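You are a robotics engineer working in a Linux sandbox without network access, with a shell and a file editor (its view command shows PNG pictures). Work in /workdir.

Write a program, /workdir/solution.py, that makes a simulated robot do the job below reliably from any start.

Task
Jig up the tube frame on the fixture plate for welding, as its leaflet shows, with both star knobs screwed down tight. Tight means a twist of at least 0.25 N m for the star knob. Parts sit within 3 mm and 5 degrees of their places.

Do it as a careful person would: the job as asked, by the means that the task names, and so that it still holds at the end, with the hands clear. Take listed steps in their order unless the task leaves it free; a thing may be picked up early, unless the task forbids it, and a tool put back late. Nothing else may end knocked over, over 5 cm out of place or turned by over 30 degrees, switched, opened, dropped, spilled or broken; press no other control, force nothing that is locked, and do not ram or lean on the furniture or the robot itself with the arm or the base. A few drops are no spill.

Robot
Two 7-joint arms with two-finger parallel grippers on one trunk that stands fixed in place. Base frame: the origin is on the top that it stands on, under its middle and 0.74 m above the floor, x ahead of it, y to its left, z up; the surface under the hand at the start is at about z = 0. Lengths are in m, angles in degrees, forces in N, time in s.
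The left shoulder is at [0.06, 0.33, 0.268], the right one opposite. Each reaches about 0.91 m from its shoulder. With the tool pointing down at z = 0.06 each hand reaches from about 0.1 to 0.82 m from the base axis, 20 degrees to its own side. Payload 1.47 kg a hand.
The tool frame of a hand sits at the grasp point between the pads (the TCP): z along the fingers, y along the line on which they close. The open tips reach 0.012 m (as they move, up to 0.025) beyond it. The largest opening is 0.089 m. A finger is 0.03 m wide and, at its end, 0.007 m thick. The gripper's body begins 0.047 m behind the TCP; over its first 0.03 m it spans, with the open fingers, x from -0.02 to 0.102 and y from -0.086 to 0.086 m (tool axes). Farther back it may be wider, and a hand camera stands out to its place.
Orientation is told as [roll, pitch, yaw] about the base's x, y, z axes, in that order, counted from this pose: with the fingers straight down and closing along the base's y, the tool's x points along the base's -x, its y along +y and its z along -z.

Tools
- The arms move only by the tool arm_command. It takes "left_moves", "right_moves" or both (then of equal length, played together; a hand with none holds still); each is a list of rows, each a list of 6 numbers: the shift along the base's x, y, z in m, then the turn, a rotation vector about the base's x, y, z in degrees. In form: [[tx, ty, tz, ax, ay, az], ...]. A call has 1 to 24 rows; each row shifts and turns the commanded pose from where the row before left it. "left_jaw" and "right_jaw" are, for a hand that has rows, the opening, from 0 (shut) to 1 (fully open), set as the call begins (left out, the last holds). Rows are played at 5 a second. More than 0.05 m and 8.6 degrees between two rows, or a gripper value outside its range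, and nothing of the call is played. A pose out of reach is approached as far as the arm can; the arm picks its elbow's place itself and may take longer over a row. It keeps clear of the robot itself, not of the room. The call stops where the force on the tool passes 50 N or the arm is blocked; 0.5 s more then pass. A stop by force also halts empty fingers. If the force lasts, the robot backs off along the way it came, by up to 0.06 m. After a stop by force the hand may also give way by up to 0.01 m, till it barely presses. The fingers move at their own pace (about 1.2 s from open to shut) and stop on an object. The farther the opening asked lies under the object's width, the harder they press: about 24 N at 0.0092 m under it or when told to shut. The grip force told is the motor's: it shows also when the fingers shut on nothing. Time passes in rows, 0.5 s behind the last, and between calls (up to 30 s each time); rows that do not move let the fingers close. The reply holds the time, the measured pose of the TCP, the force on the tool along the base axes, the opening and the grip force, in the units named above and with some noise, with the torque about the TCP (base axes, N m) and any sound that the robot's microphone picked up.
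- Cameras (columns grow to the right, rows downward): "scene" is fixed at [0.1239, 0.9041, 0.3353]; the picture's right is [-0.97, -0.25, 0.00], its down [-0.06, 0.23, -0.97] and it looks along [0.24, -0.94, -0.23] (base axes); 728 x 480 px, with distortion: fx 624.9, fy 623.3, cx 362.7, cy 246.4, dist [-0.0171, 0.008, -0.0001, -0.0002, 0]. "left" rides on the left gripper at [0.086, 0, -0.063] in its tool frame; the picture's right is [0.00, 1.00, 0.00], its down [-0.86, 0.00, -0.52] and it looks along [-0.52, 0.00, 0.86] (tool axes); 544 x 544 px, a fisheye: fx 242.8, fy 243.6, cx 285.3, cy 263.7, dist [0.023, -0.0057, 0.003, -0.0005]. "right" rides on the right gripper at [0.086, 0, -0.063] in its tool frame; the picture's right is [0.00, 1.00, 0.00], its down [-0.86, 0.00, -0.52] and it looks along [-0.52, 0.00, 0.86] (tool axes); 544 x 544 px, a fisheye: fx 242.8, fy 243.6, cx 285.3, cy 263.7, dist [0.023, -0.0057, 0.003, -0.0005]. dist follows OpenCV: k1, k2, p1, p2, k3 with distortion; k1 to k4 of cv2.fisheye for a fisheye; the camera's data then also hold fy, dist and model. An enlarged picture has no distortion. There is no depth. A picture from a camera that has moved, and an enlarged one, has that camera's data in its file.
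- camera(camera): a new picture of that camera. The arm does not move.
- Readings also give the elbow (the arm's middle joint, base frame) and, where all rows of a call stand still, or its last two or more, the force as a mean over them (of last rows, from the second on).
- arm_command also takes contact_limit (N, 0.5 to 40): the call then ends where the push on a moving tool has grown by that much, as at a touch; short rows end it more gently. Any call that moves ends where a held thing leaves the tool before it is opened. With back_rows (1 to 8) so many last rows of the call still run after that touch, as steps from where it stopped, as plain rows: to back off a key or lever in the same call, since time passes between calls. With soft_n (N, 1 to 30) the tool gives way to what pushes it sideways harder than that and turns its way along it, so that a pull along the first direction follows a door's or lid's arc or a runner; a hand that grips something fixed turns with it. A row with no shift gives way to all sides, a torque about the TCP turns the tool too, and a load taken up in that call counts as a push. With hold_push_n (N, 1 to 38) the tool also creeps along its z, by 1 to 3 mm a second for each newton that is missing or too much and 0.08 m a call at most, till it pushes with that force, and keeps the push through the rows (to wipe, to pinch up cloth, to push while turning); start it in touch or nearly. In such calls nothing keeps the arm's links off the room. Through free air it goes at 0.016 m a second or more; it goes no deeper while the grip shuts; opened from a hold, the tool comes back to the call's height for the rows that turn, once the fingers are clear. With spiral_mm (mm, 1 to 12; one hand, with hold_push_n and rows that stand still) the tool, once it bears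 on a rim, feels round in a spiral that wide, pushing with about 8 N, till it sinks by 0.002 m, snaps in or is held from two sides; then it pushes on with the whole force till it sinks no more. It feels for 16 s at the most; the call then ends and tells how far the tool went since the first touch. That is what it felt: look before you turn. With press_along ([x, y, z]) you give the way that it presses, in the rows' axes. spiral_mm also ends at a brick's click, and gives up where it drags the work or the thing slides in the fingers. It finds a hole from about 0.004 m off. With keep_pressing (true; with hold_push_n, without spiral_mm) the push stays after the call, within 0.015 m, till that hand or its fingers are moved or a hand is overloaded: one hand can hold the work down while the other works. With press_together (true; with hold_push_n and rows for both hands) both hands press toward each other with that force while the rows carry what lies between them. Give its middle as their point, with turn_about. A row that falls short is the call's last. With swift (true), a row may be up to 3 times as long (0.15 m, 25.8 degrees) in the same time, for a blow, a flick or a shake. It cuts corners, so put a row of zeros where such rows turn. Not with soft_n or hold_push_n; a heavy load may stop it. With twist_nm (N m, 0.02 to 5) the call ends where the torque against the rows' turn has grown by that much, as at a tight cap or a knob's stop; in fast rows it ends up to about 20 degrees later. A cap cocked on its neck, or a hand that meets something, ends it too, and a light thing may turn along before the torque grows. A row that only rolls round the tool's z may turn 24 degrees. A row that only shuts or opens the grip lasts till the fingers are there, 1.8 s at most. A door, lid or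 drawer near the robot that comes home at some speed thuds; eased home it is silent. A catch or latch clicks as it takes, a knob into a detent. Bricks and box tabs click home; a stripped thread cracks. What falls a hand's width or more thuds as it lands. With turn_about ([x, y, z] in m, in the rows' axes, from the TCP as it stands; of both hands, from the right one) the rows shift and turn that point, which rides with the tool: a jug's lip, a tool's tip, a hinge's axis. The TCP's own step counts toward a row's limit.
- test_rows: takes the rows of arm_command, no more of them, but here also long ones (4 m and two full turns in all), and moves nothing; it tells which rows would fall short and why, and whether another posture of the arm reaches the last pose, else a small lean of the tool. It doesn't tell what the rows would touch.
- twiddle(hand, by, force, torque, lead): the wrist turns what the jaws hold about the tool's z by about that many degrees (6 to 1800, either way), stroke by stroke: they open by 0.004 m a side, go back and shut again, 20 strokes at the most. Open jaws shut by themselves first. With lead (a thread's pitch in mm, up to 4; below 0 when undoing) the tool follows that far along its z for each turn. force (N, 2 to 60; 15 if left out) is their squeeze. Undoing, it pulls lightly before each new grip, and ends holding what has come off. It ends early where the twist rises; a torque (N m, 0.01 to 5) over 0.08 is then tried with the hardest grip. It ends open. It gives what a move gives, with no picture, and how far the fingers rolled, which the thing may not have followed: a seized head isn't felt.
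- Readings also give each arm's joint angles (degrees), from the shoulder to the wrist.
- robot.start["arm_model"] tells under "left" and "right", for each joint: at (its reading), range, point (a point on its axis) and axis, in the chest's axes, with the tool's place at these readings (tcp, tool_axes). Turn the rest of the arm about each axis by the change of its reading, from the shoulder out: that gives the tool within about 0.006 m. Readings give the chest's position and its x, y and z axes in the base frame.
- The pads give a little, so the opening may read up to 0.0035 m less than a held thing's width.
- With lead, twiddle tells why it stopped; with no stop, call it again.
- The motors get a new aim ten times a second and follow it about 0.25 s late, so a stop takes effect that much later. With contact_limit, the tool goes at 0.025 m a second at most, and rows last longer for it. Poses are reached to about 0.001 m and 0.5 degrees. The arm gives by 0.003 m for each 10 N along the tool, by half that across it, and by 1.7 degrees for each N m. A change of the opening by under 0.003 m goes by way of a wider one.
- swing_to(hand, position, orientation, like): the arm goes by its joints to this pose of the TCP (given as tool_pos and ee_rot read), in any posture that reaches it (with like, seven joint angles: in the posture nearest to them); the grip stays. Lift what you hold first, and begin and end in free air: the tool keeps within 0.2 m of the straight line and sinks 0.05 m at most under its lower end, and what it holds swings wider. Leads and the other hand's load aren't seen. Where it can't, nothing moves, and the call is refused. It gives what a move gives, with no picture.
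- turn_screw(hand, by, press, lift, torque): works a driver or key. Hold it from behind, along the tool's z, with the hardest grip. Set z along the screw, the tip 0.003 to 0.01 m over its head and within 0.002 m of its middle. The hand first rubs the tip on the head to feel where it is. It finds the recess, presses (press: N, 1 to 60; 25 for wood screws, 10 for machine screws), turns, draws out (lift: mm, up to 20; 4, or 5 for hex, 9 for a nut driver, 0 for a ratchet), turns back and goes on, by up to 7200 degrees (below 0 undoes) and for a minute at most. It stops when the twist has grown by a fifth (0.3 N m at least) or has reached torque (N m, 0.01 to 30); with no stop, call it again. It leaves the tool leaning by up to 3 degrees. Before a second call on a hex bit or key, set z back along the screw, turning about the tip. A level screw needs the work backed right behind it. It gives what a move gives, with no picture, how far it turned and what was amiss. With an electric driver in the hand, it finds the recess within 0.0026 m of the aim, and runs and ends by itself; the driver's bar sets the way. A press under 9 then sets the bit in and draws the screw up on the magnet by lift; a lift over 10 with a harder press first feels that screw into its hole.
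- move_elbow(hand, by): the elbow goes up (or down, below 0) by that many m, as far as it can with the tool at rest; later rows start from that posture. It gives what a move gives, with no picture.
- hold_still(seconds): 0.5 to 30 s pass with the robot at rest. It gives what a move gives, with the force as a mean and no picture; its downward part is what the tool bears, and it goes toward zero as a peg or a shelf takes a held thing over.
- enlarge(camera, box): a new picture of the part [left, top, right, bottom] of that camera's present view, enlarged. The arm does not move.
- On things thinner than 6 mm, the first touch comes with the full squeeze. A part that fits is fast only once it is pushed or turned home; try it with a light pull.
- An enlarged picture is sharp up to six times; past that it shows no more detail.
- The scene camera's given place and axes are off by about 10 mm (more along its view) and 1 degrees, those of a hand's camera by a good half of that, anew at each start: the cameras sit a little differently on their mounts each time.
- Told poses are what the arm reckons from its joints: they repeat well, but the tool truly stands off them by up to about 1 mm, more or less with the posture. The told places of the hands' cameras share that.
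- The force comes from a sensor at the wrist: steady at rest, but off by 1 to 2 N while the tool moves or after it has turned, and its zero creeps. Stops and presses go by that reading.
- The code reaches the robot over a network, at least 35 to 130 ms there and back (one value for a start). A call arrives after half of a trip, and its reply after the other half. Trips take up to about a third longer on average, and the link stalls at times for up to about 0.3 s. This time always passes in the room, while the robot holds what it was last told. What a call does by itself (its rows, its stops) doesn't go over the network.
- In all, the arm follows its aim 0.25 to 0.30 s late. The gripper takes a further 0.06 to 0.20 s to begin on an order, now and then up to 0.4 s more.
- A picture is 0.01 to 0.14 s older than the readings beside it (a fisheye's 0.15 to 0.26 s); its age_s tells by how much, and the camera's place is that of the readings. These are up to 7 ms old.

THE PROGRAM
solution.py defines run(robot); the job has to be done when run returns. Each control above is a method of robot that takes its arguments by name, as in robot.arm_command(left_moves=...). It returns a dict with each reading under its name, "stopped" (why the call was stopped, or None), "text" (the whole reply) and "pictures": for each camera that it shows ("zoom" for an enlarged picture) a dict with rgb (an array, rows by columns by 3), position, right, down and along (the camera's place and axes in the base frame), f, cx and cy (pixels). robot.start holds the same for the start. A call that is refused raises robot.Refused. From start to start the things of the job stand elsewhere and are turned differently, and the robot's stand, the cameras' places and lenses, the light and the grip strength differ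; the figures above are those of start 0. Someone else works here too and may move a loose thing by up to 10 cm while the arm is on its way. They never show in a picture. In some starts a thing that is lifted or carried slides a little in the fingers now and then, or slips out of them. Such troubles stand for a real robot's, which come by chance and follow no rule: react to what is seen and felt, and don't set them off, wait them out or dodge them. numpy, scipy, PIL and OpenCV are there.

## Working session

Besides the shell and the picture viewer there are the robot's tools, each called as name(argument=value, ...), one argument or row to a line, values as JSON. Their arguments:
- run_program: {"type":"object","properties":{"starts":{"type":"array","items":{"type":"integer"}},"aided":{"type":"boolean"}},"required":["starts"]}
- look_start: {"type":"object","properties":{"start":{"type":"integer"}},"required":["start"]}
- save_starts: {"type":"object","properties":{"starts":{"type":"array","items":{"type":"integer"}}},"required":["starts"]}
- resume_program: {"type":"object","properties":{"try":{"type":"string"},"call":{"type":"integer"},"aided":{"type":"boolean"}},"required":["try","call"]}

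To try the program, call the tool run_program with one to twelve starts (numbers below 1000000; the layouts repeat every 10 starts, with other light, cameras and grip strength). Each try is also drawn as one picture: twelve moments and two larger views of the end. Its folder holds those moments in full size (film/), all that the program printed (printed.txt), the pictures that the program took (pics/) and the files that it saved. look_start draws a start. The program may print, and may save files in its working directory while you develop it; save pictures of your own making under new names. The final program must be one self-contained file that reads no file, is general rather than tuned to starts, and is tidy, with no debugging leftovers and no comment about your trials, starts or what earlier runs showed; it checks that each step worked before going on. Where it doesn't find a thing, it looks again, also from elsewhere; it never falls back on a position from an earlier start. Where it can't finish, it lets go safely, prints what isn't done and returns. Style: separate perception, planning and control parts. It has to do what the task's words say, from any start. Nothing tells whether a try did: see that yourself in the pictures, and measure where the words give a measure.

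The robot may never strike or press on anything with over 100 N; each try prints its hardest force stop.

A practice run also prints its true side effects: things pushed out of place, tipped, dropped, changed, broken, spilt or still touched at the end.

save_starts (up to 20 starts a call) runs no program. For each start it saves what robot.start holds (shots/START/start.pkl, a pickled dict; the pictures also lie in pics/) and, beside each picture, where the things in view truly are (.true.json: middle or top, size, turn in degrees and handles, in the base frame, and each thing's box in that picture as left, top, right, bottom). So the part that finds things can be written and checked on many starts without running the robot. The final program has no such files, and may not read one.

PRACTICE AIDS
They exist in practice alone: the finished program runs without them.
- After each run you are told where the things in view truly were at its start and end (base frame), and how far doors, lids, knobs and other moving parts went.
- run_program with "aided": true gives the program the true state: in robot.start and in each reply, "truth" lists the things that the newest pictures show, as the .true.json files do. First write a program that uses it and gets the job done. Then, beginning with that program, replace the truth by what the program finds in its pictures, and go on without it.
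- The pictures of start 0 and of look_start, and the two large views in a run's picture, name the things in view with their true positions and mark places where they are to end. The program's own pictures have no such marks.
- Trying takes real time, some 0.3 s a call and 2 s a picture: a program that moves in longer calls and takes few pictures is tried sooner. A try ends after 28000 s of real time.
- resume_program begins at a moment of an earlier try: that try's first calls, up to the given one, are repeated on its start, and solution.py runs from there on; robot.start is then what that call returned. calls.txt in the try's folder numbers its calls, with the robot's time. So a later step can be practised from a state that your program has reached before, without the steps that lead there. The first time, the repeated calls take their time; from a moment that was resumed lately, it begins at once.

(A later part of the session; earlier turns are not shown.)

```bash
cd /workdir; cat src/a_model.py src/z_dev.py
```

```text
"""Jig up the tube frame on the fixture plate, in the order of its leaflet.

Lengths are in metres and angles in degrees. A "pose" is a 4 x 4 matrix; a hand's
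"stance" is [x, y, z, roll, pitch, yaw] with the yaw counted on past a full turn.
"""
import contextlib
import copy
import itertools
from dataclasses import dataclass, replace

import cv2
import numpy as np
from scipy.ndimage import minimum_filter1d
from scipy.optimize import least_squares
from scipy.spatial import cKDTree
from scipy.spatial.transform import Rotation

# ======================================================================================
# Geometry
# ======================================================================================

FINGERS_DOWN = np.diag([-1.0, 1.0, -1.0, 1.0])


def make_pose(x=0.0, y=0.0, z=0.0, roll=0.0, pitch=0.0, yaw=0.0):
    pose = np.eye(4)
    pose[:3, :3] = Rotation.from_euler("xyz", [roll, pitch, yaw], degrees=True).as_matrix()
    pose[:3, 3] = x, y, z
    return pose


def small_pose(step):
    """The pose of a shift (m) and a rotation vector (rad)."""
    pose = np.eye(4)
    pose[:3, :3] = cv2.Rodrigues(np.asarray(step[3:6], float))[0]
    pose[:3, 3] = step[:3]
    return pose


def apply(pose, points):
    return np.asarray(points) @ pose[:3, :3].T + pose[:3, 3]


def inverse(pose):
    return np.linalg.inv(pose)


def wrap(angle, period=360.0):
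    return (angle + period / 2) % period - period / 2


def yaw_of(pose):
    return np.degrees(np.arctan2(pose[1, 0], pose[0, 0]))


def tilt_of(pose):
    return np.degrees(np.arccos(np.clip(pose[2, 2], -1, 1)))


def tool_pose(stance):
    return make_pose(*stance) @ FINGERS_DOWN


def stance_of(pose, near_yaw):
    angles = Rotation.from_matrix((pose @ FINGERS_DOWN)[:3, :3]).as_euler("xyz", degrees=True)
    angles[2] = near_yaw + wrap(angles[2] - near_yaw)
    return np.r_[pose[:3, 3], angles]


def raised(stance, by):
    return stance + np.r_[0, 0, by, 0, 0, 0]


def backed(stance, by):
    """The stance moved as steeply upward as the faces of its pads allow."""
    closing = tool_pose(stance)[:3, 1]
    way = np.array([0, 0, 1]) - closing[2] * closing
    return stance + np.r_[by * way / np.linalg.norm(way), 0, 0, 0]


def corners(boxes):
    """The eight corners of each box (low corner, high corner)."""
    return np.array([list(itertools.product(*zip(low, high))) for low, high in boxes])


def circle(radius, count=32):
    angles = np.arange(count) * 2 * np.pi / count
    return radius * np.c_[np.cos(angles), np.sin(angles)]


def rectangle(length, width):
    return np.array([[-1, -1], [1, -1], [1, 1], [-1, 1]]) * [length / 2, width / 2]


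def walk_outline(outline, spacing):
    """Points along an anticlockwise outline, with the outward normal and the side's number there.

    An outline of many corners counts as having four sides.
    """
    points, normals, sides = [], [], []
    for side, (a, b) in enumerate(zip(outline, np.roll(outline, -1, axis=0))):
        length = np.linalg.norm(b - a)
        count = max(1, round(length / spacing))
        points += [a + (b - a) * (k + 0.5) / count for k in range(count)]
        normals += [(b - a)[::-1] * [1, -1] / length] * count
        sides += [side if len(outline) < 8 else 4 * side // len(outline)] * count
    return np.array(points), np.array(normals), np.array(sides)


def cover(outline, z, spacing=0.003):
    """Points that cover a level outline and its inside."""
    steps = [np.arange(low, high, spacing) for low, high in zip(outline.min(0), outline.max(0))]
    inside = [spot for spot in itertools.product(*steps) if cv2.pointPolygonTest(np.float32(outline), spot, False) > 0]
    spots = np.vstack([outline, walk_outline(outline, 0.0025)[0], *inside])
    return np.c_[spots, np.full(len(spots), z)]


# A sample of an edge: the two faces that meet there, and the side of the model that it belongs to.
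# A side of -1 may help a fit but need not be found. A smooth edge shows only as a silhouette.
EDGE = np.dtype([("point", float, 3), ("tangent", float, 3), ("faces", float, (2, 3)), ("side", int), ("smooth", bool)])


def rim(outline, z, spacing, slopes, first_side=0, one_side=False):
    """Edge samples of a level outline, between faces of two slopes (0: a top, 180: a bottom)."""
    points, normals, sides = walk_outline(outline, spacing)
    edges = np.zeros(len(points), EDGE)
    edges["point"][:, :2], edges["point"][:, 2] = points, z
    edges["tangent"][:, :2] = normals[:, ::-1] * [-1, 1]
    edges["faces"][..., :2] = normals[:, None] * np.sin(np.radians(slopes))[:, None]
    edges["faces"][..., 2] = np.cos(np.radians(slopes))
    edges["side"] = first_side + (0 if one_side else sides)
    return edges


def uprights(outline, top, bottom, first_side):
    """Edge samples down the corners of an outline; those of a round one are smooth."""
    normals, heights = walk_outline(outline, 1.0)[1], np.arange(bottom + 0.001, top, 0.002)
    edges = np.zeros((len(heights), len(outline)), EDGE)
    edges["point"][..., :2], edges["point"][..., 2] = outline, heights[:, None]
    edges["tangent"][..., 2] = 1
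    edges["faces"][..., :2] = np.stack([normals, np.roll(normals, 1, axis=0)], 1)
    edges["smooth"] = len(outline) >= 8
    edges["side"] = first_side + (0 if len(outline) >= 8 else np.arange(len(outline)))
    return edges.ravel()


# ======================================================================================
# The kit: its parts, and their places as the leaflet shows them
# ======================================================================================


@dataclass(eq=False)
class Kind:
    """A kind of part. Its origin is the middle of its top face; jaws close along its y."""
    name: str
    outline: np.ndarray      # of the body, seen from above
    height: float            # of the body
    turns: int               # how many turns about z look alike; 0 for a round part
    colour: str
    grip_depth: float        # how far below its top the finger tips take it
    entry: float             # how far above its place it may first touch the jig
    bore: np.ndarray = None  # outline of the hole in its top face
    face: np.ndarray = None  # the outline that stands out on top, if not the body's
    chamfer: float = 0.0     # from that face down to the body's outline
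    shank: float = 0.0       # length of the round shank under the body
    shank_radius: float = 0.0
    hollow: bool = False     # open at both ends

    def __post_init__(self):
        self.radius = np.linalg.norm(self.outline, axis=1).max()
        self.width = np.ptp(self.outline[:, 1])
        self.length = self.height + self.shank
        self.middle = np.array([0, 0, -self.length / 2])
        self.span = np.hypot(self.radius, self.length / 2)
        self.is_long = bool(self.radius > 0.05)
        self.face = self.outline if self.face is None else self.face
        layers = [cover(self.outline, z) for z in np.linspace(0, -self.height, 2 + int(self.height / 0.01))]
        layers += [cover(circle(self.shank_radius, 12), -self.length)] if self.shank else []
        self.cloud = np.vstack(layers)
        points, normals, _ = walk_outline(self.outline, self.radius / 4)
        self.core = np.c_[points - min(0.003 + self.chamfer, self.width / 8) * normals, np.full(len(points), -self.height / 2)]
        self.edges = np.concatenate(list(self.trace_edges()))

    def trace_edges(self):
        spacing, face_below = 0.004 if self.is_long else 0.002, self.outline if self.chamfer else self.face
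        yield rim(self.face, 0, spacing, (0, 0 if self.chamfer else 90))
        yield rim(face_below, -self.height, spacing, (90, 180), 10)
        yield uprights(self.outline, -self.chamfer, -self.height, 20)
        if self.chamfer:
            yield rim(circle(self.radius - self.chamfer), -0.0003, spacing, (0, 45), 29, True)
            yield rim(self.outline, -self.chamfer, spacing, (45, 90), 30, True)
        if self.bore is not None:
            yield rim(self.bore, 0, spacing, (0, 0), 31, True)
            yield rim(circle(0.005, 20) if self.shank else self.bore, -self.length, spacing, (180, 180), 32, True)
        if self.shank > 0.01:
            yield rim(circle(self.shank_radius - 0.001, 20), -self.length, spacing, (90, 180), 33, True)
            yield uprights(circle(self.shank_radius), -self.height - 0.003, -self.length, 34)
        elif self.shank:
            yield rim(circle(self.shank_radius), -self.length, spacing, (130, 180), 35)

    def edges_at(self, pose):
        """Its edges as they count in this pose: marks on top and the outline from above must be found."""
        up, faces = pose[2, :3], self.edges["faces"]
        open_end = self.hollow & (np.abs(faces[..., 0]) > 0.5)
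        low, high = np.sort(np.where(open_end, -1, faces @ up)).T
        edges = self.edges.copy()
        needed = np.where(edges["smooth"], np.abs(high) < 0.6, (high > 0.45) & ((low < 0.45) | (low == high)))
        edges["side"][~needed] = -1
        return edges[(np.abs(edges["tangent"] @ up) < 0.8) & ((faces @ up).max(1) > -0.7)]


def mitred(length):
    half = length / 2
    return np.array([[-half, -0.01], [half, -0.01], [half - 0.02, 0.01], [0.02 - half, 0.01]])


def star(radius):
    """A seven-lobed outline with one tip on its y axis."""
    return circle(radius, 28)[:, ::-1] * [-1, 1] * np.tile([1, 0.903, 0.805, 0.903], 7)[:, None]


PIN = Kind("stop pin", circle(0.0125), 0.0273, 0, "steel or yellow", 0.021, 0.018,
           face=circle(0.008), chamfer=0.0025, shank=0.018, shank_radius=0.0078)
LONG_TUBE = Kind("long tube", mitred(0.223), 0.020, 1, "steel", 0.017, 0.025, hollow=True)
SHORT_TUBE = Kind("short tube", mitred(0.173), 0.020, 1, "steel", 0.017, 0.025, hollow=True)
GUSSET = Kind("corner gusset", np.array([[-31.1, -15.9], [31.1, -15.9], [36, -11], [9.1, 15.9],
                                         [-9.1, 15.9], [-36, -11]]) / 1000, 0.008, 1, "steel", 0.007, 0.020)
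BAR = Kind("clamp bar", rectangle(0.172, 0.025), 0.012, 2, "red", 0.010, 0.025, bore=circle(0.0055, 20))
WASHER = Kind("clamp washer", circle(0.012), 0.004, 0, "steel", 0.004, 0.013,
              bore=circle(0.006, 20), face=circle(0.0115))
KNOB = Kind("star knob", star(0.02), 0.016, 7, "black", 0.015, 0.009,
            bore=star(0.00595), face=star(0.0195), shank=0.004, shank_radius=0.012)
KINDS = (PIN, LONG_TUBE, SHORT_TUBE, GUSSET, BAR, WASHER, KNOB)
TUBES = (LONG_TUBE, SHORT_TUBE)

# The plate's origin is the middle of its top face; its y runs through both studs.
PLATE_OUTLINE = rectangle(0.25, 0.30)
PLATE_HEIGHT = 0.034
HOLES = np.array([[x, y, 0] for x in np.linspace(-0.1, 0.1, 5) for y in np.linspace(-0.125, 0.125, 6)])
HOLE_RADIUS = 0.008
RINGS = np.array([[0, 0.125], [0.1, 0.075], [-0.1, 0.075], [0.1, -0.075], [-0.1, -0.075], [0, -0.125]])
RING_RADIUS = 0.015
STUDS = np.array([[0, 0.05], [0, -0.05]])
STUD_HEIGHT = 0.045
PLATE_BOX = (np.r_[PLATE_OUTLINE[0], -PLATE_HEIGHT], np.r_[PLATE_OUTLINE[2], 0])
STUD_BOX = (np.array([-0.006, -0.006, 0]), np.array([0.006, 0.006, STUD_HEIGHT]))
THREAD_PITCH = 0.0015
THREAD_LEFT = 0.0065  # for a knob to go down, once it has been started
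PLATE_EDGES = np.concatenate([rim(circle(HOLE_RADIUS, 16) + hole[:2], 0, 1, (0, 0), one_side=True) for hole in HOLES]
                             + [rim(circle(RING_RADIUS) + ring, 0, 1, (0, 0), one_side=True) for ring in RINGS])


# The boards of the racks: the kinds that they bear, how far they reach beyond these along and across, their height.
RACK_BOARDS = (((PIN,), 0.030, 0.028, 0.024), ((WASHER,), 0.042, 0.006, 0.012),
               ((GUSSET,), 0.019, 0.012, 0.012), ((GUSSET, WASHER), 0.036, 0.030, 0.004))
RACK_FLOORS = {PIN: 0.024, GUSSET: 0.012, WASHER: 0.012}


@dataclass(eq=False)
class Part:
    kind: Kind
    pose: np.ndarray

    @property
    def cloud(self):
        return apply(self.pose, self.kind.cloud)

    @property
    def middle(self):
        return apply(self.pose, self.kind.middle)

    @property
    def screen(self):
        """A box just inside its body."""
        outline = self.kind.outline
        return self.pose, (np.r_[outline.min(0), -self.kind.height] + 0.0013, np.r_[outline.max(0), 0] - 0.0013)

    def holds(self, point, margin=0.004):
        return np.linalg.norm(self.cloud - point, axis=1).min() < margin

    def right_way_up(self):
        """The same part, turned over if it lies on its back and both its faces are alike."""
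        if self.kind.shank or self.pose[2, 2] >= 0:
            return self
        return Part(self.kind, self.pose @ make_pose(z=-self.kind.height, pitch=180))


def leaflet_places():
    """Every part at its place in the plate's frame, in the leaflet's order."""
    ends = (make_pose(), make_pose(yaw=180))
    corner = make_pose(0.0675, -0.0925, GUSSET.height, yaw=-135)
    on_studs = ((BAR, 0.032), (WASHER, 0.036), (KNOB, 0.056))
    return ([Part(PIN, make_pose(*ring, PIN.height)) for ring in RINGS]
            + [Part(LONG_TUBE, end @ make_pose(-0.0775, 0, LONG_TUBE.height, yaw=-90)) for end in ends]
            + [Part(SHORT_TUBE, end @ make_pose(0, -0.1025, SHORT_TUBE.height)) for end in ends]
            + [Part(GUSSET, end @ corner @ make_pose(y=-0.0249)) for end in ends]
            + [Part(kind, make_pose(*stud, z)) for kind, z in on_studs for stud in STUDS])


# ======================================================================================
# The robot's hand
# ======================================================================================

FULL_OPENING = 0.0887


def finger_reach(opening):
    """How far the finger tips stand beyond the TCP; the fingers swing on links."""
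    return np.sqrt(0.055 ** 2 - (opening / 2 - 0.009) ** 2) - 0.030


def hand_boxes(opening):
    """The gripper as boxes (low corner, high corner) in its tool frame."""
    tip, pad = finger_reach(opening), opening / 2
    finger = [((-0.0155, pad, tip - 0.043), (0.0155, pad + 0.007, tip)),
              ((-0.008, pad + 0.007, tip - 0.043), (0.008, pad + 0.013, tip - 0.008)),
              ((-0.015, pad, tip - 0.055), (0.015, pad + 0.020, tip - 0.043)),
              ((-0.015, pad, tip - 0.070), (0.015, pad + 0.034, tip - 0.055)),
              ((-0.015, 0.0, -0.090), (0.015, pad + 0.047, tip - 0.070))]
    mirrored = [((a[0], -b[1], a[2]), (b[0], -a[1], b[2])) for a, b in finger]
    body = [((-0.028, -0.052, -0.150), (0.028, 0.052, -0.047))]
    return np.array(finger + mirrored + body)


CAMERA_PLACE = (0.086, 0.0, -0.063)
CAMERA_AND_WRIST = np.array([((0.060, -0.020, -0.110), (0.105, 0.020, -0.047)),
                             ((-0.060, -0.020, -0.150), (-0.028, 0.020, -0.075)),
                             ((-0.045, -0.045, -0.330), (0.045, 0.045, -0.150))])
HAND_CORNERS = corners([*hand_boxes(0.02), *hand_boxes(FULL_OPENING), *CAMERA_AND_WRIST]).reshape(-1, 3)


import base64, pickle, time, traceback
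STATE = None
INJECT = None
CAP, MINUTES = 1500, 55
LOG = open("log.txt", "a")
def log(*a):
    print(ROBOT.n, round(ROBOT.t), *[x for x in a if x is not None], file=LOG, flush=True)
def P(pose):
    return np.round(pose[:3,3]*1e3,2).tolist(), round(float(yaw_of(pose)),2), round(float(tilt_of(pose)),2)
def F(ft): return (*P(ft.pose),'sup %.2f weak %.2f sides %.2f views %d'%(ft.support,ft.weakest,ft.sides,ft.views))
def M(kind, ft): return np.round(1e3*apply(ft.pose,kind.middle)).astype(int).tolist(), round(tilt_of(ft.pose)), 'm%.2f r%.2f'%(ft.merit,ft.relief)
def S(s): return np.round(np.r_[s[:3]*1e3,s[3:]],1).tolist()
class Counting:
    def __init__(s, robot):
        s.robot, s.start, s.Refused, s.n, s.t, s.truth = robot, robot.start, robot.Refused, 0, 0, []
        s.cap, s.end = CAP, time.time() + MINUTES * 60
    def __getattr__(s, name):
        def call(**k):
            s.n += 1
            if s.n > s.cap or time.time() > s.end: raise SystemExit("CAP")
            r = getattr(s.robot, name)(**k)
            s.t = r.get("t", s.t); s.truth = r.get("truth", s.truth)
            extra = [l for l in r["text"].split("\n") if not l.startswith(("left_", "right_", "chest", "t:", "truth", "left joints", "right joints", "stopped in", "stops so far")) and l]
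            if extra and name in ("arm_command", "twiddle"): log("TEXT", name, extra)
            return r
        return call
def bench_state(b):
    return dict(feet=b.leaflet_feet, plate=b.plate, fixed=np.float32(b.fixed), loose=[(p.kind.name, p.pose) for p in b.loose],
                seated=[(b.places.index(pl), p.pose) for pl, p in b.seated.items()], last_seen={k.name: v for k, v in b.last_seen.items()})
def bench_from(st):
    by = {k.name: k for k in KINDS}; b = Bench(st["plate"]); b.fixed = np.float64(st["fixed"]); b.leaflet_feet = st.get("feet", b.leaflet_feet)
    b.loose = [Part(by[n], p) for n, p in st["loose"]]; b.seated = {b.places[i]: Part(b.places[i].kind, p) for i, p in st["seated"]}
    b.last_seen = {by[k]: v for k, v in st["last_seen"].items()}
    return b
def keep(bench, kind, spot, views, hint):
    pickle.dump(dict(bench=bench_state(bench), kind=kind.name, spot=spot, hint=hint, truth=ROBOT.truth,
        views=[(v.lens, cv2.imencode(".png", v.image.astype(np.uint8))[1], v.camera, v.screens[0][0]) for v in views]), open(f"seek_{ROBOT.n:04d}.pkl", "wb"))
    mine = sorted((t for t in ROBOT.truth if t["name"] == kind.name and not any(p.kind is kind and p.holds(np.array(t["centre"]), 0.006) for p in bench.parts())),
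                  key=lambda t: np.linalg.norm(np.array(t["centre"][:2]) - spot[:2]))
    return "TRUE " + str([(np.round(1e3*np.array(t["centre"])).astype(int).tolist(), t["tilt"]) for t in mine[:2]])
def dump(job):
    t = job.team
    st = dict(n=ROBOT.n, bench=bench_state(job.bench), busy=t.busy.side, parked=t.parked.side, disturbed=job.disturbed, shunned=job.shunned, drags=job.drags,
              arms={s: (a.frame, a.yaw, a.mount, a.mount_error, {x: y for x, y in a.lens.items() if x != "rgb"}, a.home) for s, a in t.arms.items()})
    pickle.dump(st, open(f"state_{ROBOT.n:04d}.pkl", "wb"))
def restore(robot):
    st = pickle.loads(base64.b64decode(STATE))
    job = Job.__new__(Job); t = job.team = Team.__new__(Team); t.arms = {}; robot.n = st["n"]
    for s, v in st["arms"].items():
        a = t.arms[s] = Arm.__new__(Arm)
        a.robot, a.side, a.reply, a.load, a.slack = robot, s, robot.start, None, np.zeros(6)
        a.frame, a.yaw, a.mount, a.mount_error, a.lens, a.home = v; a.lens["rgb"] = np.zeros((544, 544, 3))
    t.busy, t.parked = t.arms[st["busy"]], t.arms[st["parked"]]
    job.robot, job.scout, job.shunned, job.drags, job.disturbed = robot, Scout(t), st["shunned"], st["drags"], st["disturbed"]
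    job.sweeps = 0; job.scout.bench = bench_from(st["bench"])
    return job
plain_run = run
def run(robot):
    global ROBOT
    ROBOT = robot = Counting(robot)
    try:
        if INJECT: INJECT(robot)
        if not STATE: return plain_run(robot)
        job = restore(robot)
        try: job.fill_all()
        except Mishap as e: log("GAVE UP", e)
        job.finish()
    except (Exception, SystemExit):
        log(traceback.format_exc()); print(traceback.format_exc())
```

```bash
cd /workdir; cat src/c_planning.py | head -330
```

```text
# ======================================================================================
# Planning
# ======================================================================================

YAW_RANGE = {"left": (-50, 300), "right": (-300, 50)}
OUTWARD = {"left": 1, "right": -1}
ROBOT_POSTS = ((0.06, 0.33), (0.06, -0.33), (-0.01, 0.0))  # both arms' feet and the trunk
POST_RADIUS = 0.063
SHOULDER = np.array([0.06, 0.33, 0.268])  # the left one
WRIST = (0.0, 0.0, -0.247)                # in the tool's frame
FINGER_GAP = 0.003       # beside a part, as the fingers come down
LEAST_GAP = 0.0018       # the same where room is short
RELEASE_GAP = 0.002      # beside a part, as they let go
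GUSSET_SETBACK = 0.017   # a gusset is set down this far short of its corner, which has no room for a finger
# Lines across a gusset on which the jaws can hold it: their middle (x, y), their turn, and the width.
GUSSET_HOLDS = ((0, 0, 0, 0.0318), (0, -0.011, 90, 0.072), (-0.011, 0, -45, 0.0509), (0.011, 0, 45, 0.0509))
TRAVEL_HEIGHT = 0.103    # of the lowest point of the hand and its load
KIT_REACH = 0.47         # to either side of the plate; what lies farther belongs to other kits
MOST_LEAN = 62           # of the hand, from straight down


def misplacement(place, pose):
    """How far a pose is from a place: in metres, and in degrees of turn or tilt."""
    offset = inverse(place.pose) @ pose
    turn = abs(wrap(yaw_of(offset), 360 / place.kind.turns)) if place.kind.turns in (1, 2) else 0
    return np.linalg.norm(offset[:3, 3]), max(turn, tilt_of(offset))


def sits_at(place, pose, tolerance):
    distance, angle = misplacement(place, pose)
    return distance < tolerance and angle < (4 if place.kind.turns else 8)


def tolerance_for(kind, tries):
    """How far off a part may sit; the long tubes must leave room for the short ones, and patience has its end."""
    return min((0.0012 if kind is LONG_TUBE else 0.0019) + 0.00015 * tries, 0.0028)


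def before_corner(gusset, place):
    """Whether a gusset lies so that a push brings it home."""
    offset = inverse(place.pose) @ gusset.pose
    x, y, z = offset[:3, 3]
    return abs(x) < 0.007 and -GUSSET_SETBACK - 0.012 < y < 0.003 and abs(z) < 0.003 and misplacement(place, gusset.pose)[1] < 15


def on_stud(knob, place):
    x, y, z = (inverse(place.pose) @ knob.pose)[:3, 3]
    return np.hypot(x, y) < 0.0025 and z < KNOB.entry + 0.003 and tilt_of(knob.pose) < 10


def from_feet(points):
    """How far points are from the nearer arm's foot, seen from above."""
    return np.hypot(points[..., 0] - SHOULDER[0], np.abs(points[..., 1]) - SHOULDER[1])


def near(parts, points, distance):
    """Those parts that come within a distance of the points, seen from above."""
    tree = cKDTree(points[:, :2])
    return [part for part in parts if tree.query(part.cloud[:, :2])[0].min() < distance]


class Bench:
    """What is known of the table: the plate, what stands fixed, and where each part is."""

    def __init__(self, plate):
        self.plate = plate
        self.places = [Part(place.kind, plate @ place.pose) for place in leaflet_places()]
        self.studs = [(plate @ make_pose(*stud), STUD_BOX) for stud in STUDS]
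        self.fixed = np.zeros((0, 3))
        self.leaflet_feet = np.array([[1.0, 0.0]])
        self.seated = {}     # place: the part there, as seen
        self.loose = []
        self.last_seen = {}  # kind: where to begin the search for a part that is lacking
        self.tolerance = tolerance_for(PIN, 0)

    def map_fixed_things(self, leaflet_feet):
        """Points on the plate and its studs, the racks, the robot's posts, the leaning leaflets and behind them."""
        studs = [cover(circle(radius) + stud, z) for stud in STUDS
                 for radius, z in ((0.0081, 0.005), (0.005, 0.015), (0.005, 0.03), (0.005, STUD_HEIGHT))]
        clouds = [apply(self.plate, np.vstack([cover(PLATE_OUTLINE, 0, 0.005), *studs]))]
        for kinds, along, across, z in RACK_BOARDS:
            racked = [part.pose[:2, 3] for part in self.loose if part.kind in kinds
                      and abs(part.pose[2, 3] - part.kind.height - RACK_FLOORS[part.kind]) < 0.004]
            if len(racked) > 1:
                middle, size, turn = cv2.minAreaRect(np.float32(racked) * 1000)
                outline = rectangle(max(size) / 1000 + 2 * along, min(size) / 1000 + 2 * across)
                board = make_pose(*np.divide(middle, 1000), yaw=turn + 90 * (size[0] < size[1]))
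                clouds.append(apply(board, cover(outline, z, 0.005)))
        back = leaflet_feet[:, 0].max()
        for z in np.arange(0.003, 0.26, 0.008):
            clouds += [np.c_[circle(POST_RADIUS, 48) + post, np.full(48, z)] for post in ROBOT_POSTS]
            clouds.append(np.c_[np.minimum(leaflet_feet[:, 0] + 0.72 * z, back), leaflet_feet[:, 1],
                                np.full(len(leaflet_feet), z)])
        self.fixed, self.leaflet_feet = np.vstack(clouds), leaflet_feet

    def parts(self, *but):
        return [part for part in [*self.seated.values(), *self.loose] if part not in but]

    def obstacles(self, *but):
        return np.vstack([self.fixed] + [part.cloud for part in self.parts(*but)])

    def is_on_plate(self, part):
        return np.all(np.abs(apply(inverse(self.plate), part.middle)[:2]) < PLATE_OUTLINE[2])

    def blockers(self, part):
        """The parts that may hem a part in: loose ones, then seated ones that lift out easily, the last first."""
        seated = [other for other in self.seated.values() if other.kind in (GUSSET, BAR) and self.is_on_plate(part)]
        return [other for other in near(self.loose + seated[::-1], part.cloud, 0.025) if other is not part]

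    def screens(self, above=0.0):
        """The boxes of the studs, and of the parts that rise above a height."""
        return self.studs + [part.screen for part in self.parts() if part.cloud[:, 2].max() > above]

    def lacks(self, kind):
        return sum(place.kind is kind for place in self.places) > sum(part.kind is kind for part in self.parts())

    def uppermost(self, part):
        """The top of the pile that a part lies under, or else the part itself."""
        cloud = part.cloud
        below = cKDTree(cloud[:, :2])
        for other in self.parts(part):
            over = other.cloud[below.query(other.cloud[:, :2])[0] < 0.002]
            if len(over) and over[:, 2].min() > cloud[cKDTree(over[:, :2]).query(cloud[:, :2])[0] < 0.004, 2].mean():
                return self.uppermost(other) if other.middle[2] > part.middle[2] else other
        return part

    def known_edges(self):
        return [(PLATE_EDGES, self.plate)] + [(part.kind.edges_at(part.pose), part.pose) for part in self.parts()]

    def side_of(self, point):
        return "left" if point[1] > self.plate[1, 3] else "right"

    def sides_for(self, point):
        """The arms that may work at a point: the nearer one first, unless it would have to fold up."""
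        sides = sorted(OUTWARD, key=lambda side: side != self.side_of(point))
        if abs(point[1]) < 0.23 and from_feet(point) < 0.2:
            return sides[::-1]
        return sides if abs(point[1]) < 0.3 else sides[:1]

    def is_taken(self, points):
        """Which points lie within a known thing, or beyond the kit's share of the table."""
        x, y, _ = np.moveaxis(points, -1, 0)
        taken = (np.abs(y - self.plate[1, 3]) > KIT_REACH) | (x > np.interp(y, *self.leaflet_feet.T[::-1]) + 0.006)
        for post in ROBOT_POSTS:
            taken |= np.hypot(x - post[0], y - post[1]) < POST_RADIUS + 0.025
        for pose, (low, high) in [(self.plate, PLATE_BOX), *self.screens()]:
            local = apply(inverse(pose), points)
            taken |= np.all((local > low + 0.001) & (local < high - 0.001), axis=-1)
        return taken

    def is_new(self, part):
        """Whether a finding has room where it is, and is none of the known parts."""
        return (self.is_taken(apply(part.pose, part.kind.core)).mean() < 0.3
                and not any(other.kind is part.kind and other.holds(part.middle) for other in self.parts()))

    def bears(self, part):
        """Whether a finding rests on the table or on a known thing."""
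        cloud, obstacles = part.cloud, self.obstacles()
        around = obstacles[np.linalg.norm(obstacles - part.middle, axis=1) < part.kind.span + 0.01]
        return cloud[:, 2].min() > -0.005 and (cloud[:, 2].min() < 0.006 or cKDTree(around).query(cloud)[0].min() < 0.007)

    def open_places(self, kind):
        return [place for place in self.places if place.kind is kind and place not in self.seated]

    def note(self, part):
        """File a part that was seen; a knob is seated only once it has been found tight."""
        part = part.right_way_up()
        for place in self.open_places(part.kind):
            if part.kind is not KNOB and sits_at(place, part.pose, self.tolerance):
                self.seated[place] = part
                return
        self.loose.append(part)

    def forget(self, part):
        self.loose = [other for other in self.loose if other is not part]
        self.seated = {place: other for place, other in self.seated.items() if other is not part}

    def lose(self, part):
        self.forget(part)
        self.last_seen[part.kind] = part.middle

    def next_place(self):
        return next((place for place in self.places if place not in self.seated), None)

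    def target_for(self, place):
        """Where to set a part down: a gusset short of its corner, a tube midway between its neighbours' mitres."""
        if place.kind is GUSSET:
            return Part(GUSSET, place.pose @ make_pose(y=-GUSSET_SETBACK))
        shift = 0.0
        for end, (other, part) in itertools.product((-1, 1), self.seated.items()):
            mitre = [end * (place.kind.radius - 0.01), 0, 0]
            if place.kind in TUBES and other.kind in TUBES and other.holds(apply(place.pose, mitre)):
                x, y, _ = apply(inverse(place.pose) @ part.pose @ inverse(other.pose) @ place.pose, mitre) - mitre
                shift += (x + end * y) / 2
        return Part(place.kind, place.pose @ make_pose(x=np.clip(shift, -0.001, 0.001)))

    def claims(self, part):
        """The open places that a loose part is on its way into."""
        begun = {GUSSET: before_corner, KNOB: on_stud}.get(part.kind)
        return [place for place in self.open_places(part.kind) if begun and begun(part, place)]

    def part_for(self, place):
        """The loose part to take next: one on the way to this place, else what lies on top or nearest."""
        def rank(part):
            nearness = np.linalg.norm(part.middle[:2] - self.plate[:2, 3]) - 10 * part.cloud[:, 2].max()
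            return place not in self.claims(part), len(self.claims(part)), nearness
        return min((part for part in self.loose if part.kind is place.kind), key=rank, default=None)

    def litter(self, but):
        """The loose parts that have no business on the plate."""
        return [part for part in self.loose if part is not but and self.is_on_plate(part) and not self.claims(part)]


# ---- room for the hand


def hand_space(opening):
    return np.vstack([hand_boxes(opening), CAMERA_AND_WRIST])


def height_over_table(tool, opening):
    """The heights of the lowest points of the fingers and of the rest of the hand."""
    boxes = hand_space(opening)
    lowest = apply(tool, corners(boxes))[..., 2].min(1)
    finger = boxes[:, 1, 2] > 0
    return lowest[finger].min(), lowest[~finger].min()


def clearance(tool, opening, obstacles):
    """The hand's gap to the table and the obstacles, leaving aside what the finger tips at most graze."""
    tips, rest = height_over_table(tool, opening)
    gap = min(0.02, rest, tips if tips < -0.001 else 1)
    local = tool[:3, :3].T @ obstacles.T - (tool[:3, 3] @ tool[:3, :3])[:, None]
    close = (np.abs(local[0] - 0.022) < 0.103) & (np.abs(local[1]) < 0.115) & (local[2] < 0.045)
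    local = local[:, close & (obstacles[:, 2] > min(tips + 0.001, rest - 0.01))]
    for low, high in hand_space(opening)[..., None]:
        if gap > -0.002:
            beyond = np.maximum(low - local, local - high)
            beyond = beyond[:, (beyond[0] < 0.02) & (beyond[1] < 0.02) & (beyond[2] < 0.02)]
            gap = (np.linalg.norm(np.maximum(beyond, 0), axis=0) + np.minimum(beyond.max(0), 0)).min(initial=gap)
    return gap


def crowding(tool, opening, obstacles, least_gap=-0.0011):
    """What it costs to have the hand here; without end where it does not fit."""
    gap = clearance(tool, opening, obstacles)
    return np.inf if gap < least_gap else (max(0.0, 0.008 - gap) / 0.001) ** 2


def arm_span(wrist, side):
    return np.linalg.norm(wrist - SHOULDER * [1, OUTWARD[side], 1], axis=-1)


def cramp(tool, side):
    """What it costs to fold the arm up for this pose; without end where it would press on itself."""
    span = arm_span(apply(tool, WRIST), side)
    return np.inf if span < 0.168 else (max(0.0, 0.22 - span) / 0.01) ** 2


def opening_for(width, tool, obstacles):
    """An opening that shares the room beside a part between both faces of the fingers."""
    room = FINGER_GAP + clearance(tool, width + 2 * FINGER_GAP, obstacles)
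    return width + 2 * np.clip(room / 2, LEAST_GAP, FINGER_GAP)


def turns_for(side, step):
    """Yaws within the wrist's range."""
    low, high = YAW_RANGE[side]
    return [yaw for yaw in range(-360, 360, step) if low < yaw < high]


def stances_for(tool, side):
    """The stances that give a tool pose within the wrist's range."""
    low, high = YAW_RANGE[side]
    if tilt_of(tool @ FINGERS_DOWN) > MOST_LEAN or abs(tool[2, 1]) > 0.72:
        return []
    stance = stance_of(tool, (low + high) / 2)
    return [stance] if low <= stance[5] <= high else []


# ---- grasps and transfers


@dataclass
class Grasp:
    """A hold on a part: the tool's pose in the part's frame, and the width between the pads."""
    kind: Kind
    tool: np.ndarray
    width: float

    @property
    def load(self):
        """The part's points in the tool's frame."""
        return apply(inverse(self.tool), self.kind.cloud)

    def depth(self, stance):
        """How far the hand must back off from this stance for its finger tips to be clear of the part."""
        way = (backed(stance, 1.0) - stance)[:3] @ tool_pose(stance)[:3, :3]
        tips = np.array([[x, 0, finger_reach(self.width)] for x in (-0.0155, 0.0155)])
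        return (self.load[np.abs(self.load[:, 0]) < 0.04] @ way).max() - (tips @ way).min()


@dataclass
class Transfer:
    grasp: Grasp
    take: np.ndarray
    put: np.ndarray


def alike(part):
    """The poses in which a part looks the same."""
    count = part.kind.turns or 24
    return [part.pose @ make_pose(yaw=360 * k / count) for k in range(count)]


def grasp_at(kind, tips, width):
    """The grasp with the finger tips at a pose whose z points back along the hand."""
    centred = make_pose(y=kind.outline[:, 1].max() - kind.width / 2)
    return Grasp(kind, centred @ tips @ make_pose(z=finger_reach(width)) @ FINGERS_DOWN, width)


def plain_grasps(kind, farthest=0.05):
    """Grasps from above a part, each with what it costs in steadiness."""
    shifts = [shift for shift in (0, 0.018, 0.036, 0.05, 0.065, 0.08) if shift <= min(farthest, kind.radius - 0.03)] or [0]
    leans = (0, 12, -12, 24, -24, 36, -36) if kind.is_long else (0,)
    for shift, lean, turn in itertools.product({*shifts, *np.negative(shifts)}, leans, (0, 180) if kind.turns % 2 else (0,)):
        depth = kind.grip_depth - 0.0155 * abs(np.sin(np.radians(lean)))
        tips = make_pose(shift, 0, -depth, pitch=lean, yaw=turn)
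```

```bash
cd /workdir; cat src/c_planning.py | tail -n +331
```

```text
        yield grasp_at(kind, tips, kind.width), 200 * abs(shift) + 0.8 * abs(lean)


def swivelling_grasps(kind, tilt):
    """Grasps of a round part that turn it about the jaws' line, as far toward upright as may be: (grasp, lie, cost)."""
    pitches = [pitch for pitch in (0, 90, -90, 180) if abs(pitch) < tilt + 30]
    for lean, pitch, deep, across, turn in itertools.product(range(-180, 180, 10), pitches, (0.007, 0.004),
                                                             (0, 0.005, -0.005, 0.01, -0.01), (0, 180) if kind.turns else (0,)):
        if abs(wrap(lean + pitch)) <= MOST_LEAN:
            tips = make_pose(z=-kind.height / 2, pitch=lean) @ make_pose(across, 0, -deep, yaw=turn)
            cost = 0.6 * abs(pitch) + 600 * abs(across) - 1000 * deep + 0.007 * wrap(lean + pitch) ** 2
            yield grasp_at(kind, tips, kind.width), make_pose(pitch=pitch), cost


def nipping_grasps(kind):
    """Grasps of a small flat part by a corner of the pads, or by little more than its upper half: (grasp, lie, cost)."""
    for (x, y, turn, width), lean, across, deep, flip in itertools.product(
            GUSSET_HOLDS if kind is GUSSET else [(0, 0, 0, kind.width)], range(-36, 37, 12),
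            (0, 0.005, -0.005, 0.01, -0.01), (kind.height / 2, 0.0007), (0, 180) if kind.turns else (0,)):
        tips = make_pose(x, y, -kind.height / 2, pitch=lean, yaw=turn) @ make_pose(across, 0, -deep, yaw=flip)
        cost = 30 + 15 * bool(turn) + 0.3 * abs(lean) + 600 * abs(across) - 6000 * deep
        yield grasp_at(kind, tips, width), np.eye(4), cost


def carrying_grasps(kind):
    """Grasps by top and bottom of a part on its side, which is set down on its side again: (grasp, lie, cost)."""
    if kind.is_long:
        holds = [(make_pose(shift, 0, 0, pitch=lean), 0.0155 * abs(np.sin(np.radians(lean))) - 0.007)
                 for shift in (0, 0.03, -0.03, 0.06, -0.06) for lean in (0, 20, -20, 36, -36)]
    else:
        holds = [(make_pose(across), z) for across in (0, 0.005, -0.005, 0.01, -0.01) for z in (-0.006, -0.002, 0.002)]
    for (hold, z), roll, flip in itertools.product(holds, (90, -90) if kind.is_long else (90,), (0, 180)):
        tips = make_pose(*kind.middle, roll=roll) @ make_pose(z=z) @ hold @ make_pose(yaw=flip)
        yield grasp_at(kind, tips, kind.length), make_pose(roll=-roll), 90 + 300 * abs(hold[0, 3]) + 2000 * z


def toppling_grasps(kind):
    """Grasps of a flat part on edge, which is then leant over until it falls flat: (grasp, lie, cost)."""
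    roll = max(42, np.degrees(np.arctan2(kind.height, kind.width)) + 9)
    shifts = (0, 0.02, -0.02, 0.04, -0.04, 0.06, -0.06) if kind.is_long else (0,)
    spins = range(0, 360 if kind.turns else 1, 180 if kind.is_long else 15)
    for shift, spin, bite, turn, way in itertools.product(shifts, spins, (0.0095, 0.0065), (0, 180), (1, -1)):
        edge = make_pose(shift, 0, -kind.height / 2, roll=90, yaw=spin)
        local = apply(inverse(edge), kind.cloud)
        top = local[np.abs(local[:, 0]) < 0.012, 2].max()
        grasp = grasp_at(kind, edge @ make_pose(z=top - bite, yaw=turn), kind.height)
        yield grasp, tool_pose([0, 0, 0, way * roll, 0, 0]) @ inverse(grasp.tool), 300 * abs(shift) - 2000 * bite


def takes(part, grasp, obstacles, side, shunned):
    """The stances in which a grasp can be had on a part, each with its cost."""
    for pose in alike(part):
        tool = pose @ grasp.tool
        tries = sum(np.linalg.norm(tool[:3, 3] - other[:3, 3]) < 0.006
                    and np.all(np.abs(np.sum(tool * other, 0)[1:3]) > 0.97) for other in shunned)
        for stance in stances_for(tool, side):
            cost = cramp(tool, side) + crowding(tool, grasp.width + 2 * FINGER_GAP, obstacles) if tries < 2 else np.inf
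            slant = abs(stance[3]) + (0 if part.kind.is_long else 0.007 * stance[4] ** 2)
            if cost < np.inf:
                yield cost + 25 * tries + slant, stance


def plan_transfers(part, place, obstacles, side, yaw, shunned):
    """Ways to move a part straight to its place, best first."""
    kind, options = part.kind, []
    for grasp, cost in plain_grasps(kind):
        puts = [(crowding(pose @ grasp.tool, kind.width + 2 * RELEASE_GAP - 0.001, obstacles), stance)
                for pose in alike(place) for stance in stances_for(pose @ grasp.tool, side)]
        for (take_cost, take), (put_cost, put) in itertools.product(takes(part, grasp, obstacles, side, shunned), puts):
            turning = 0.02 * (abs(take[5] - yaw) + abs(put[5] - take[5]))
            if kind is KNOB:  # leave the wrist room to start the thread
                turning += 0.2 * (YAW_RANGE[side][1] - put[5])
            options.append((cost + take_cost + put_cost + turning, Transfer(grasp, take, put)))
    return [transfer for cost, transfer in sorted(options, key=lambda option: option[0]) if cost < np.inf]


def on_table(grasp, lie):
    """The tool's pose when the part, this way up and over the origin, or else a finger tip rests on the table."""
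    tool, middle = lie @ grasp.tool, apply(lie, grasp.kind.middle)
    lowest = min(apply(lie, grasp.kind.cloud)[:, 2].min(), height_over_table(tool, grasp.width + 2 * RELEASE_GAP)[0])
    return make_pose(-middle[0], -middle[1], -lowest) @ tool


class Skyline:
    """The table seen from above, cell by cell."""
    CELL = 0.004

    def __init__(self, obstacles):
        heights = np.zeros((400, 400), np.float32)
        np.maximum.at(heights, self.cells(obstacles), obstacles[:, 2])
        self.heights = cv2.dilate(heights, np.ones((3, 3)))

    def cells(self, points):
        return tuple(np.moveaxis(np.clip(np.rint(points[..., :2] / self.CELL).astype(int) + 200, 0, 399), -1, 0))

    def gaps(self, points, floor):
        """How far points are from where a level floor ends."""
        level = np.uint8(np.abs(self.heights - floor) < 0.001)
        return self.CELL * cv2.distanceTransform(level, cv2.DIST_L2, 5)[self.cells(points)]

    def is_under(self, points):
        return self.heights[self.cells(points)] < points[..., 2] + 0.0005


def free_puts(grasp, lie, start, plate, obstacles, side, to_stand_up=False):
    """Stances that set a held part down on a free spot, this way up: the best for each turn of the hand.

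    Where the table is short of room, a long part may be tipped over on the plate.
    """
    tools, opening, skyline = [on_table(grasp, lie)], grasp.width + 2 * RELEASE_GAP, Skyline(obstacles)
    if to_stand_up:  # for that, the hand will have to lean toward the part's top
        tools.append(tool_pose([0, 0, 0.03, 0, 60, np.degrees(np.arctan2(lie[1, 2], lie[0, 2]))]))
    footprint = apply(tools[0], grasp.load)[::len(grasp.load) // 60]
    hand = np.vstack([apply(tool, corners(hand_space(opening)).reshape(-1, 3)) for tool in tools])
    floors = (0.0, PLATE_HEIGHT) if grasp.kind.is_long and 0.3 < abs(lie[2, 2]) < 0.9 else (0.0,)
    grid = np.array(list(itertools.product(np.arange(0.09, 0.52, 0.01), plate[1, 3] + np.arange(-0.3, 0.305, 0.01), floors)))
    grid = grid[(OUTWARD[side] * grid[:, 1] > -0.08) & (from_feet(grid) > 0.21)]
    options = []
    for floor, yaw in itertools.product(floors, turns_for(side, 15)):
        turn = make_pose(yaw=yaw - yaw_of(tools[0] @ FINGERS_DOWN))
        spots = grid[(grid[:, 2] == floor) & (skyline.gaps(grid, floor) > 0.012)]
        gaps = skyline.gaps(spots[:, None] + apply(turn, footprint), floor).min(1)
        costs = 100 * np.linalg.norm(spots - start[:3], axis=1) + 2000 * np.maximum(0.03 - gaps, 0) + 300 * floor
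        fitting = (gaps > 0.012) & skyline.is_under(spots[:, None] + apply(turn, hand)).all(1)
        for tool in tools:
            fitting &= np.abs(spots[:, 1] + apply(turn @ tool, [0, 0, -0.15])[1] - plate[1, 3]) < 0.34
            fitting &= arm_span(spots + apply(turn @ tool, WRIST), side) > 0.205
        for k in np.flatnonzero(fitting)[np.argsort(costs[fitting])][:12]:
            poses = [make_pose(*spots[k]) @ turn @ tool for tool in tools]
            if all(clearance(pose, opening, obstacles[obstacles[:, 2] > floor + 0.001]) > 0.004 for pose in poses):
                options.append((costs[k] + 0.1 * abs(yaw - start[5]), stance_of(poses[0], yaw)))
                break
    return [stance for _, stance in sorted(options, key=lambda option: option[0])]


def plan_set_asides(part, plate, obstacles, side, yaw, shunned):
    """Ways to set a part that lies awkwardly on a free spot, more nearly upright; best first."""
    kind, options = part.kind, []
    ways = [(grasp, np.eye(4), cost) for grasp, cost in plain_grasps(kind, kind.radius)]
    ways += swivelling_grasps(kind, tilt_of(part.pose)) if kind.shank else toppling_grasps(kind)
    ways += nipping_grasps(kind) if kind in (GUSSET, WASHER) else carrying_grasps(kind)
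    for grasp, lie, cost in ways:
        tool = on_table(grasp, lie)
        fall, rest = apply(tool, grasp.load)[:, 2].min(), height_over_table(tool, grasp.width + 2 * RELEASE_GAP)[1]
        if fall < (0.001 if kind.shank else 0.008) and rest > 0.005:
            cost += 1000 * max(0.0, 0.015 - rest) + 2000 * fall
            options += [(cost + take_cost + 0.02 * abs(take[5] - yaw), grasp, lie, take)
                        for take_cost, take in takes(part, grasp, obstacles, side, shunned)]
    tried = []
    for _, grasp, lie, take in sorted(options, key=lambda option: option[0]):
        manner = np.r_[300 * take[:3], take[3:], stance_of(lie @ grasp.tool, 0)[3:5]]
        if len(tried) < 16 and all(np.abs(manner - other).max() > 8 for other in tried):
            tried.append(manner)
            puts = free_puts(grasp, lie, take, plate, obstacles, side, kind.shank and abs(lie[2, 2]) < 0.5)
            if not puts and tilt_of(part.pose) > 110:
                puts = free_puts(grasp, lie, take, plate, obstacles, side)
            yield from (Transfer(grasp, take, put) for put in puts)


def drag_shifts(part, plate, obstacles, earlier):
    """Level shifts that bring a part into more room, the best first; then those that may at least unsettle it."""
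    cloud, middle, options = part.cloud, part.middle[:2], []
    walls = cKDTree(obstacles[obstacles[:, 2] > cloud[:, 2].min() + 0.003, :2])

    def room(shift):
        """The share of the part that touches something, and a measure of the room around it."""
        gaps = np.minimum(walls.query(cloud[:, :2] + shift, distance_upper_bound=0.025)[0], 0.025)
        return np.mean(gaps < 0.003), gaps.min() + gaps.mean() + 0.4 * min(from_feet(middle + shift), 0.21)

    def strays(shift):
        x, y = middle + shift
        return x < min(middle[0], 0.12) or abs(y - plate[1, 3]) > max(abs(middle[1] - plate[1, 3]), 0.34)

    touching, first_room = room(0)
    for way in circle(1, 48):
        repeats = sum(np.linalg.norm(spot - middle) < 0.01 and np.dot(shift, way) > 0 for spot, shift in earlier)
        gains = [(0.0, 0.0)]
        for length in np.arange(0.004, 0.16, 0.004):
            touches, new_room = room(way * length)
            if strays(way * length) or touches > 1.2 * touching + 0.2 / np.sqrt(len(cloud)):
                break
            gains.append((new_room - first_room - 0.1 * length, length))
        gain, length = max(gains)
        if gain > 0.003:
            options.append((0.1 * repeats - gain, way * length))
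        elif not strays(way * 0.03):
            options.append((0.1 * repeats + 0.11 + 0.1 * room(way * 0.015)[0], way * 0.03))
    return [shift for _, shift in sorted(options, key=lambda option: option[0])]


def plan_drags(part, plate, obstacles, side, yaw, earlier):
    """Ways to drag a part into more room under shut fingers, best first: (first stance, last stance)."""
    cloud = part.cloud
    top = np.r_[part.middle[:2], cloud[np.linalg.norm(cloud[:, :2] - part.middle[:2], axis=1) < 0.008, 2].max()]
    shifts = drag_shifts(part, plate, obstacles, earlier)
    obstacles = obstacles[(np.linalg.norm(obstacles - top, axis=1) < 0.35) & (obstacles[:, 2] > top[2] - 0.01)]

    def cost_of(first, shift):
        cost = 0.0
        for stance in np.linspace(first, first + shift, 6):
            if cost < np.inf:
                cost = max(cost, cramp(tool_pose(stance), side) + crowding(tool_pose(stance), 0, obstacles, 0.0012))
        return cost + 0.02 * abs(first[5] - yaw)

    for shift, rolls in itertools.product(shifts, ((0,), (18, -18, 32, -32))):
        shift, ways = np.r_[shift, 0, 0, 0, 0], []
        for ahead, roll, turn in itertools.product((0, 0.004, 0.008), rolls, turns_for(side, 15)):
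            tips = top + ahead * shift[:3] / np.linalg.norm(shift) + [0, 0, 0.007 * abs(np.sin(np.radians(roll)))]
            first = np.r_[apply(make_pose(*tips, roll, 0, turn), [0, 0, finger_reach(0)]), roll, 0, turn]
            ways.append((cost_of(first, shift) + 1000 * ahead + 0.3 * abs(roll), first))
        yield from ((first, first + shift) for cost, first in sorted(ways, key=lambda way: way[0])[:3] if cost < np.inf)


def plan_gusset_push(gusset, place, obstacles, side, yaw):
    """Ways to push a gusset home with shut fingers, best first: (first stance, last stance)."""
    behind, options = GUSSET.outline[:, 1].min() - 0.007, []
    for across, turn in itertools.product((-0.009, -0.006, 0.006, 0.009), (0, 180)):
        z = finger_reach(0) - GUSSET.grip_depth + 0.001
        level = make_pose(*gusset.pose[:3, 3], yaw=yaw_of(gusset.pose))
        first = level @ make_pose(across, behind - 0.003, z, yaw=turn) @ FINGERS_DOWN
        last = place.pose @ make_pose(across, behind + 0.0012, z, yaw=turn) @ FINGERS_DOWN
        options += [(crowding(first, 0, obstacles) + 0.02 * abs(stance[5] - yaw), stance, stance_of(last, stance[5]))
                    for stance in stances_for(first, side)]
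    return [option[1:] for option in sorted(options, key=lambda option: option[0]) if option[0] < np.inf]


# ---- ways through the air


def descent(goal, place):
    """Stances that lower a part to its goal in short legs; a tube clears the pins' tops, then slides down along them."""
    legs = [raised(goal, place.kind.entry + height) for height in (0.009, 0.0065, 0.004, 0.0015)]
    if place.kind in TUBES:
        inward = np.r_[place.pose[:3, 1] * 0.0004, 0, 0, 0]
        return ([leg + 2 * inward for leg in [*legs, raised(goal, 0.0235)]]
                + [raised(goal, height) - inward for height in (0.0225, 0.017, -0.001)])
    return legs + [raised(goal, -0.001)]


def aloft(stance, points=HAND_CORNERS):
    """The stance at travelling height, for these points of the hand and its load."""
    return raised(stance, TRAVEL_HEIGHT - apply(tool_pose(stance), points)[:, 2].min())


def route(start, end):
    """The way of an empty hand: up to travelling height, across, and down."""
    return [aloft(stance) for stance in (start, end) if stance[2] < aloft(stance)[2] - 0.003] + [end]


def carrying_route(grasp, start, end, bench):
    """The way of a loaded hand; it turns where the hand and the part have room to swing."""
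    points = np.vstack([HAND_CORNERS, grasp.load[::5]])
    height = max(aloft(stance, points)[2] for stance in np.linspace(start, end, 7))
    first, last = (raised(stance, height - stance[2]) for stance in (start, end))
    halfway, centre = (first[:3] + last[:3]) / 2, np.r_[bench.plate[:2, 3], height]
    turns = ([np.r_[halfway, first[3:]]], [np.r_[halfway, last[3:]]], [np.r_[centre, first[3:]], np.r_[centre, last[3:]]])
    tall = cKDTree(bench.fixed[bench.fixed[:, 2] > TRAVEL_HEIGHT - 0.02])

    def room(way):
        stances = np.vstack([np.linspace(a, b, 10) for a, b in zip(way, way[1:])])
        return min(0.015, tall.query([apply(tool_pose(stance), points) for stance in stances], distance_upper_bound=0.02)[0].min())

    return max(([first, *turn, last] for turn in turns), key=room) + [end]


# ---- places to look from


def calibration_stances(plate, side):
    """Stances whose cameras see the whole plate from different sides and slants."""
    stances = []
    for pitch, yaw in ((25, 0), (0, 90), (25, 90), (0, 180)):
        offset = make_pose(yaw=OUTWARD[side] * yaw)[:3, 0] * (0.045 - 0.0015 * pitch)
        stances.append(np.r_[plate[:3, 3] + offset + [0, 0, 0.16], 0, pitch, OUTWARD[side] * yaw])
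    return stances


def survey_stances(plate, side):
    """Stances that look over the table on one side of the plate."""
    x, y = plate[:2, 3]
    return [np.array([x + dx, y + OUTWARD[side] * dy, 0.2, 0, 0, 0])
            for dx, dy in ((-0.03, 0.17), (0.14, 0.17), (0.14, 0.32), (0.0, 0.34))]


def viewing_stances(eye, obstacles, side, yaw):
    """Stances with room around them that put the hand's camera at a point, the least turn first."""
    for turn in sorted([yaw, *turns_for(side, 45)], key=lambda turn: abs(turn - yaw)):
        stance = np.r_[eye - apply(tool_pose([0, 0, 0, 0, 0, turn]), CAMERA_PLACE), 0, 0, turn]
        if stance[0] > 0.1 and from_feet(stance) > 0.18 and clearance(tool_pose(stance), FULL_OPENING, obstacles) > 0.015:
            yield stance


def eye_over(spot, height):
    """A place for the camera over a spot, or as near it as the arms' feet allow."""
    eye = np.r_[spot[:2], height]
    while from_feet(eye) < 0.125:
        eye[0] += 0.005
    return eye


def eyes_around(spot, radius, height):
    return [eye_over(spot[:2] + offset, height) for offset in circle(radius, 8)[1::2]]


def close_eyes(point):
    return [eye_over(point, 0.2), *eyes_around(point, 0.065, 0.2)]


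def search_spots(plate, last_seen):
    """The spot where a part was last, then spots all over the kit's part of the table, the nearest first."""
    spots = [np.r_[x, plate[1, 3] + y, 0.03] for x in (0.19, 0.43) for y in (-0.32, -0.11, 0.11, 0.32)]
    return [last_seen, *sorted(spots, key=lambda spot: np.linalg.norm(spot - last_seen))]


def rest_stance(plate, side):
    return np.array([0.36, plate[1, 3] + OUTWARD[side] * 0.4, 0.28, 0, 0, 0])
```

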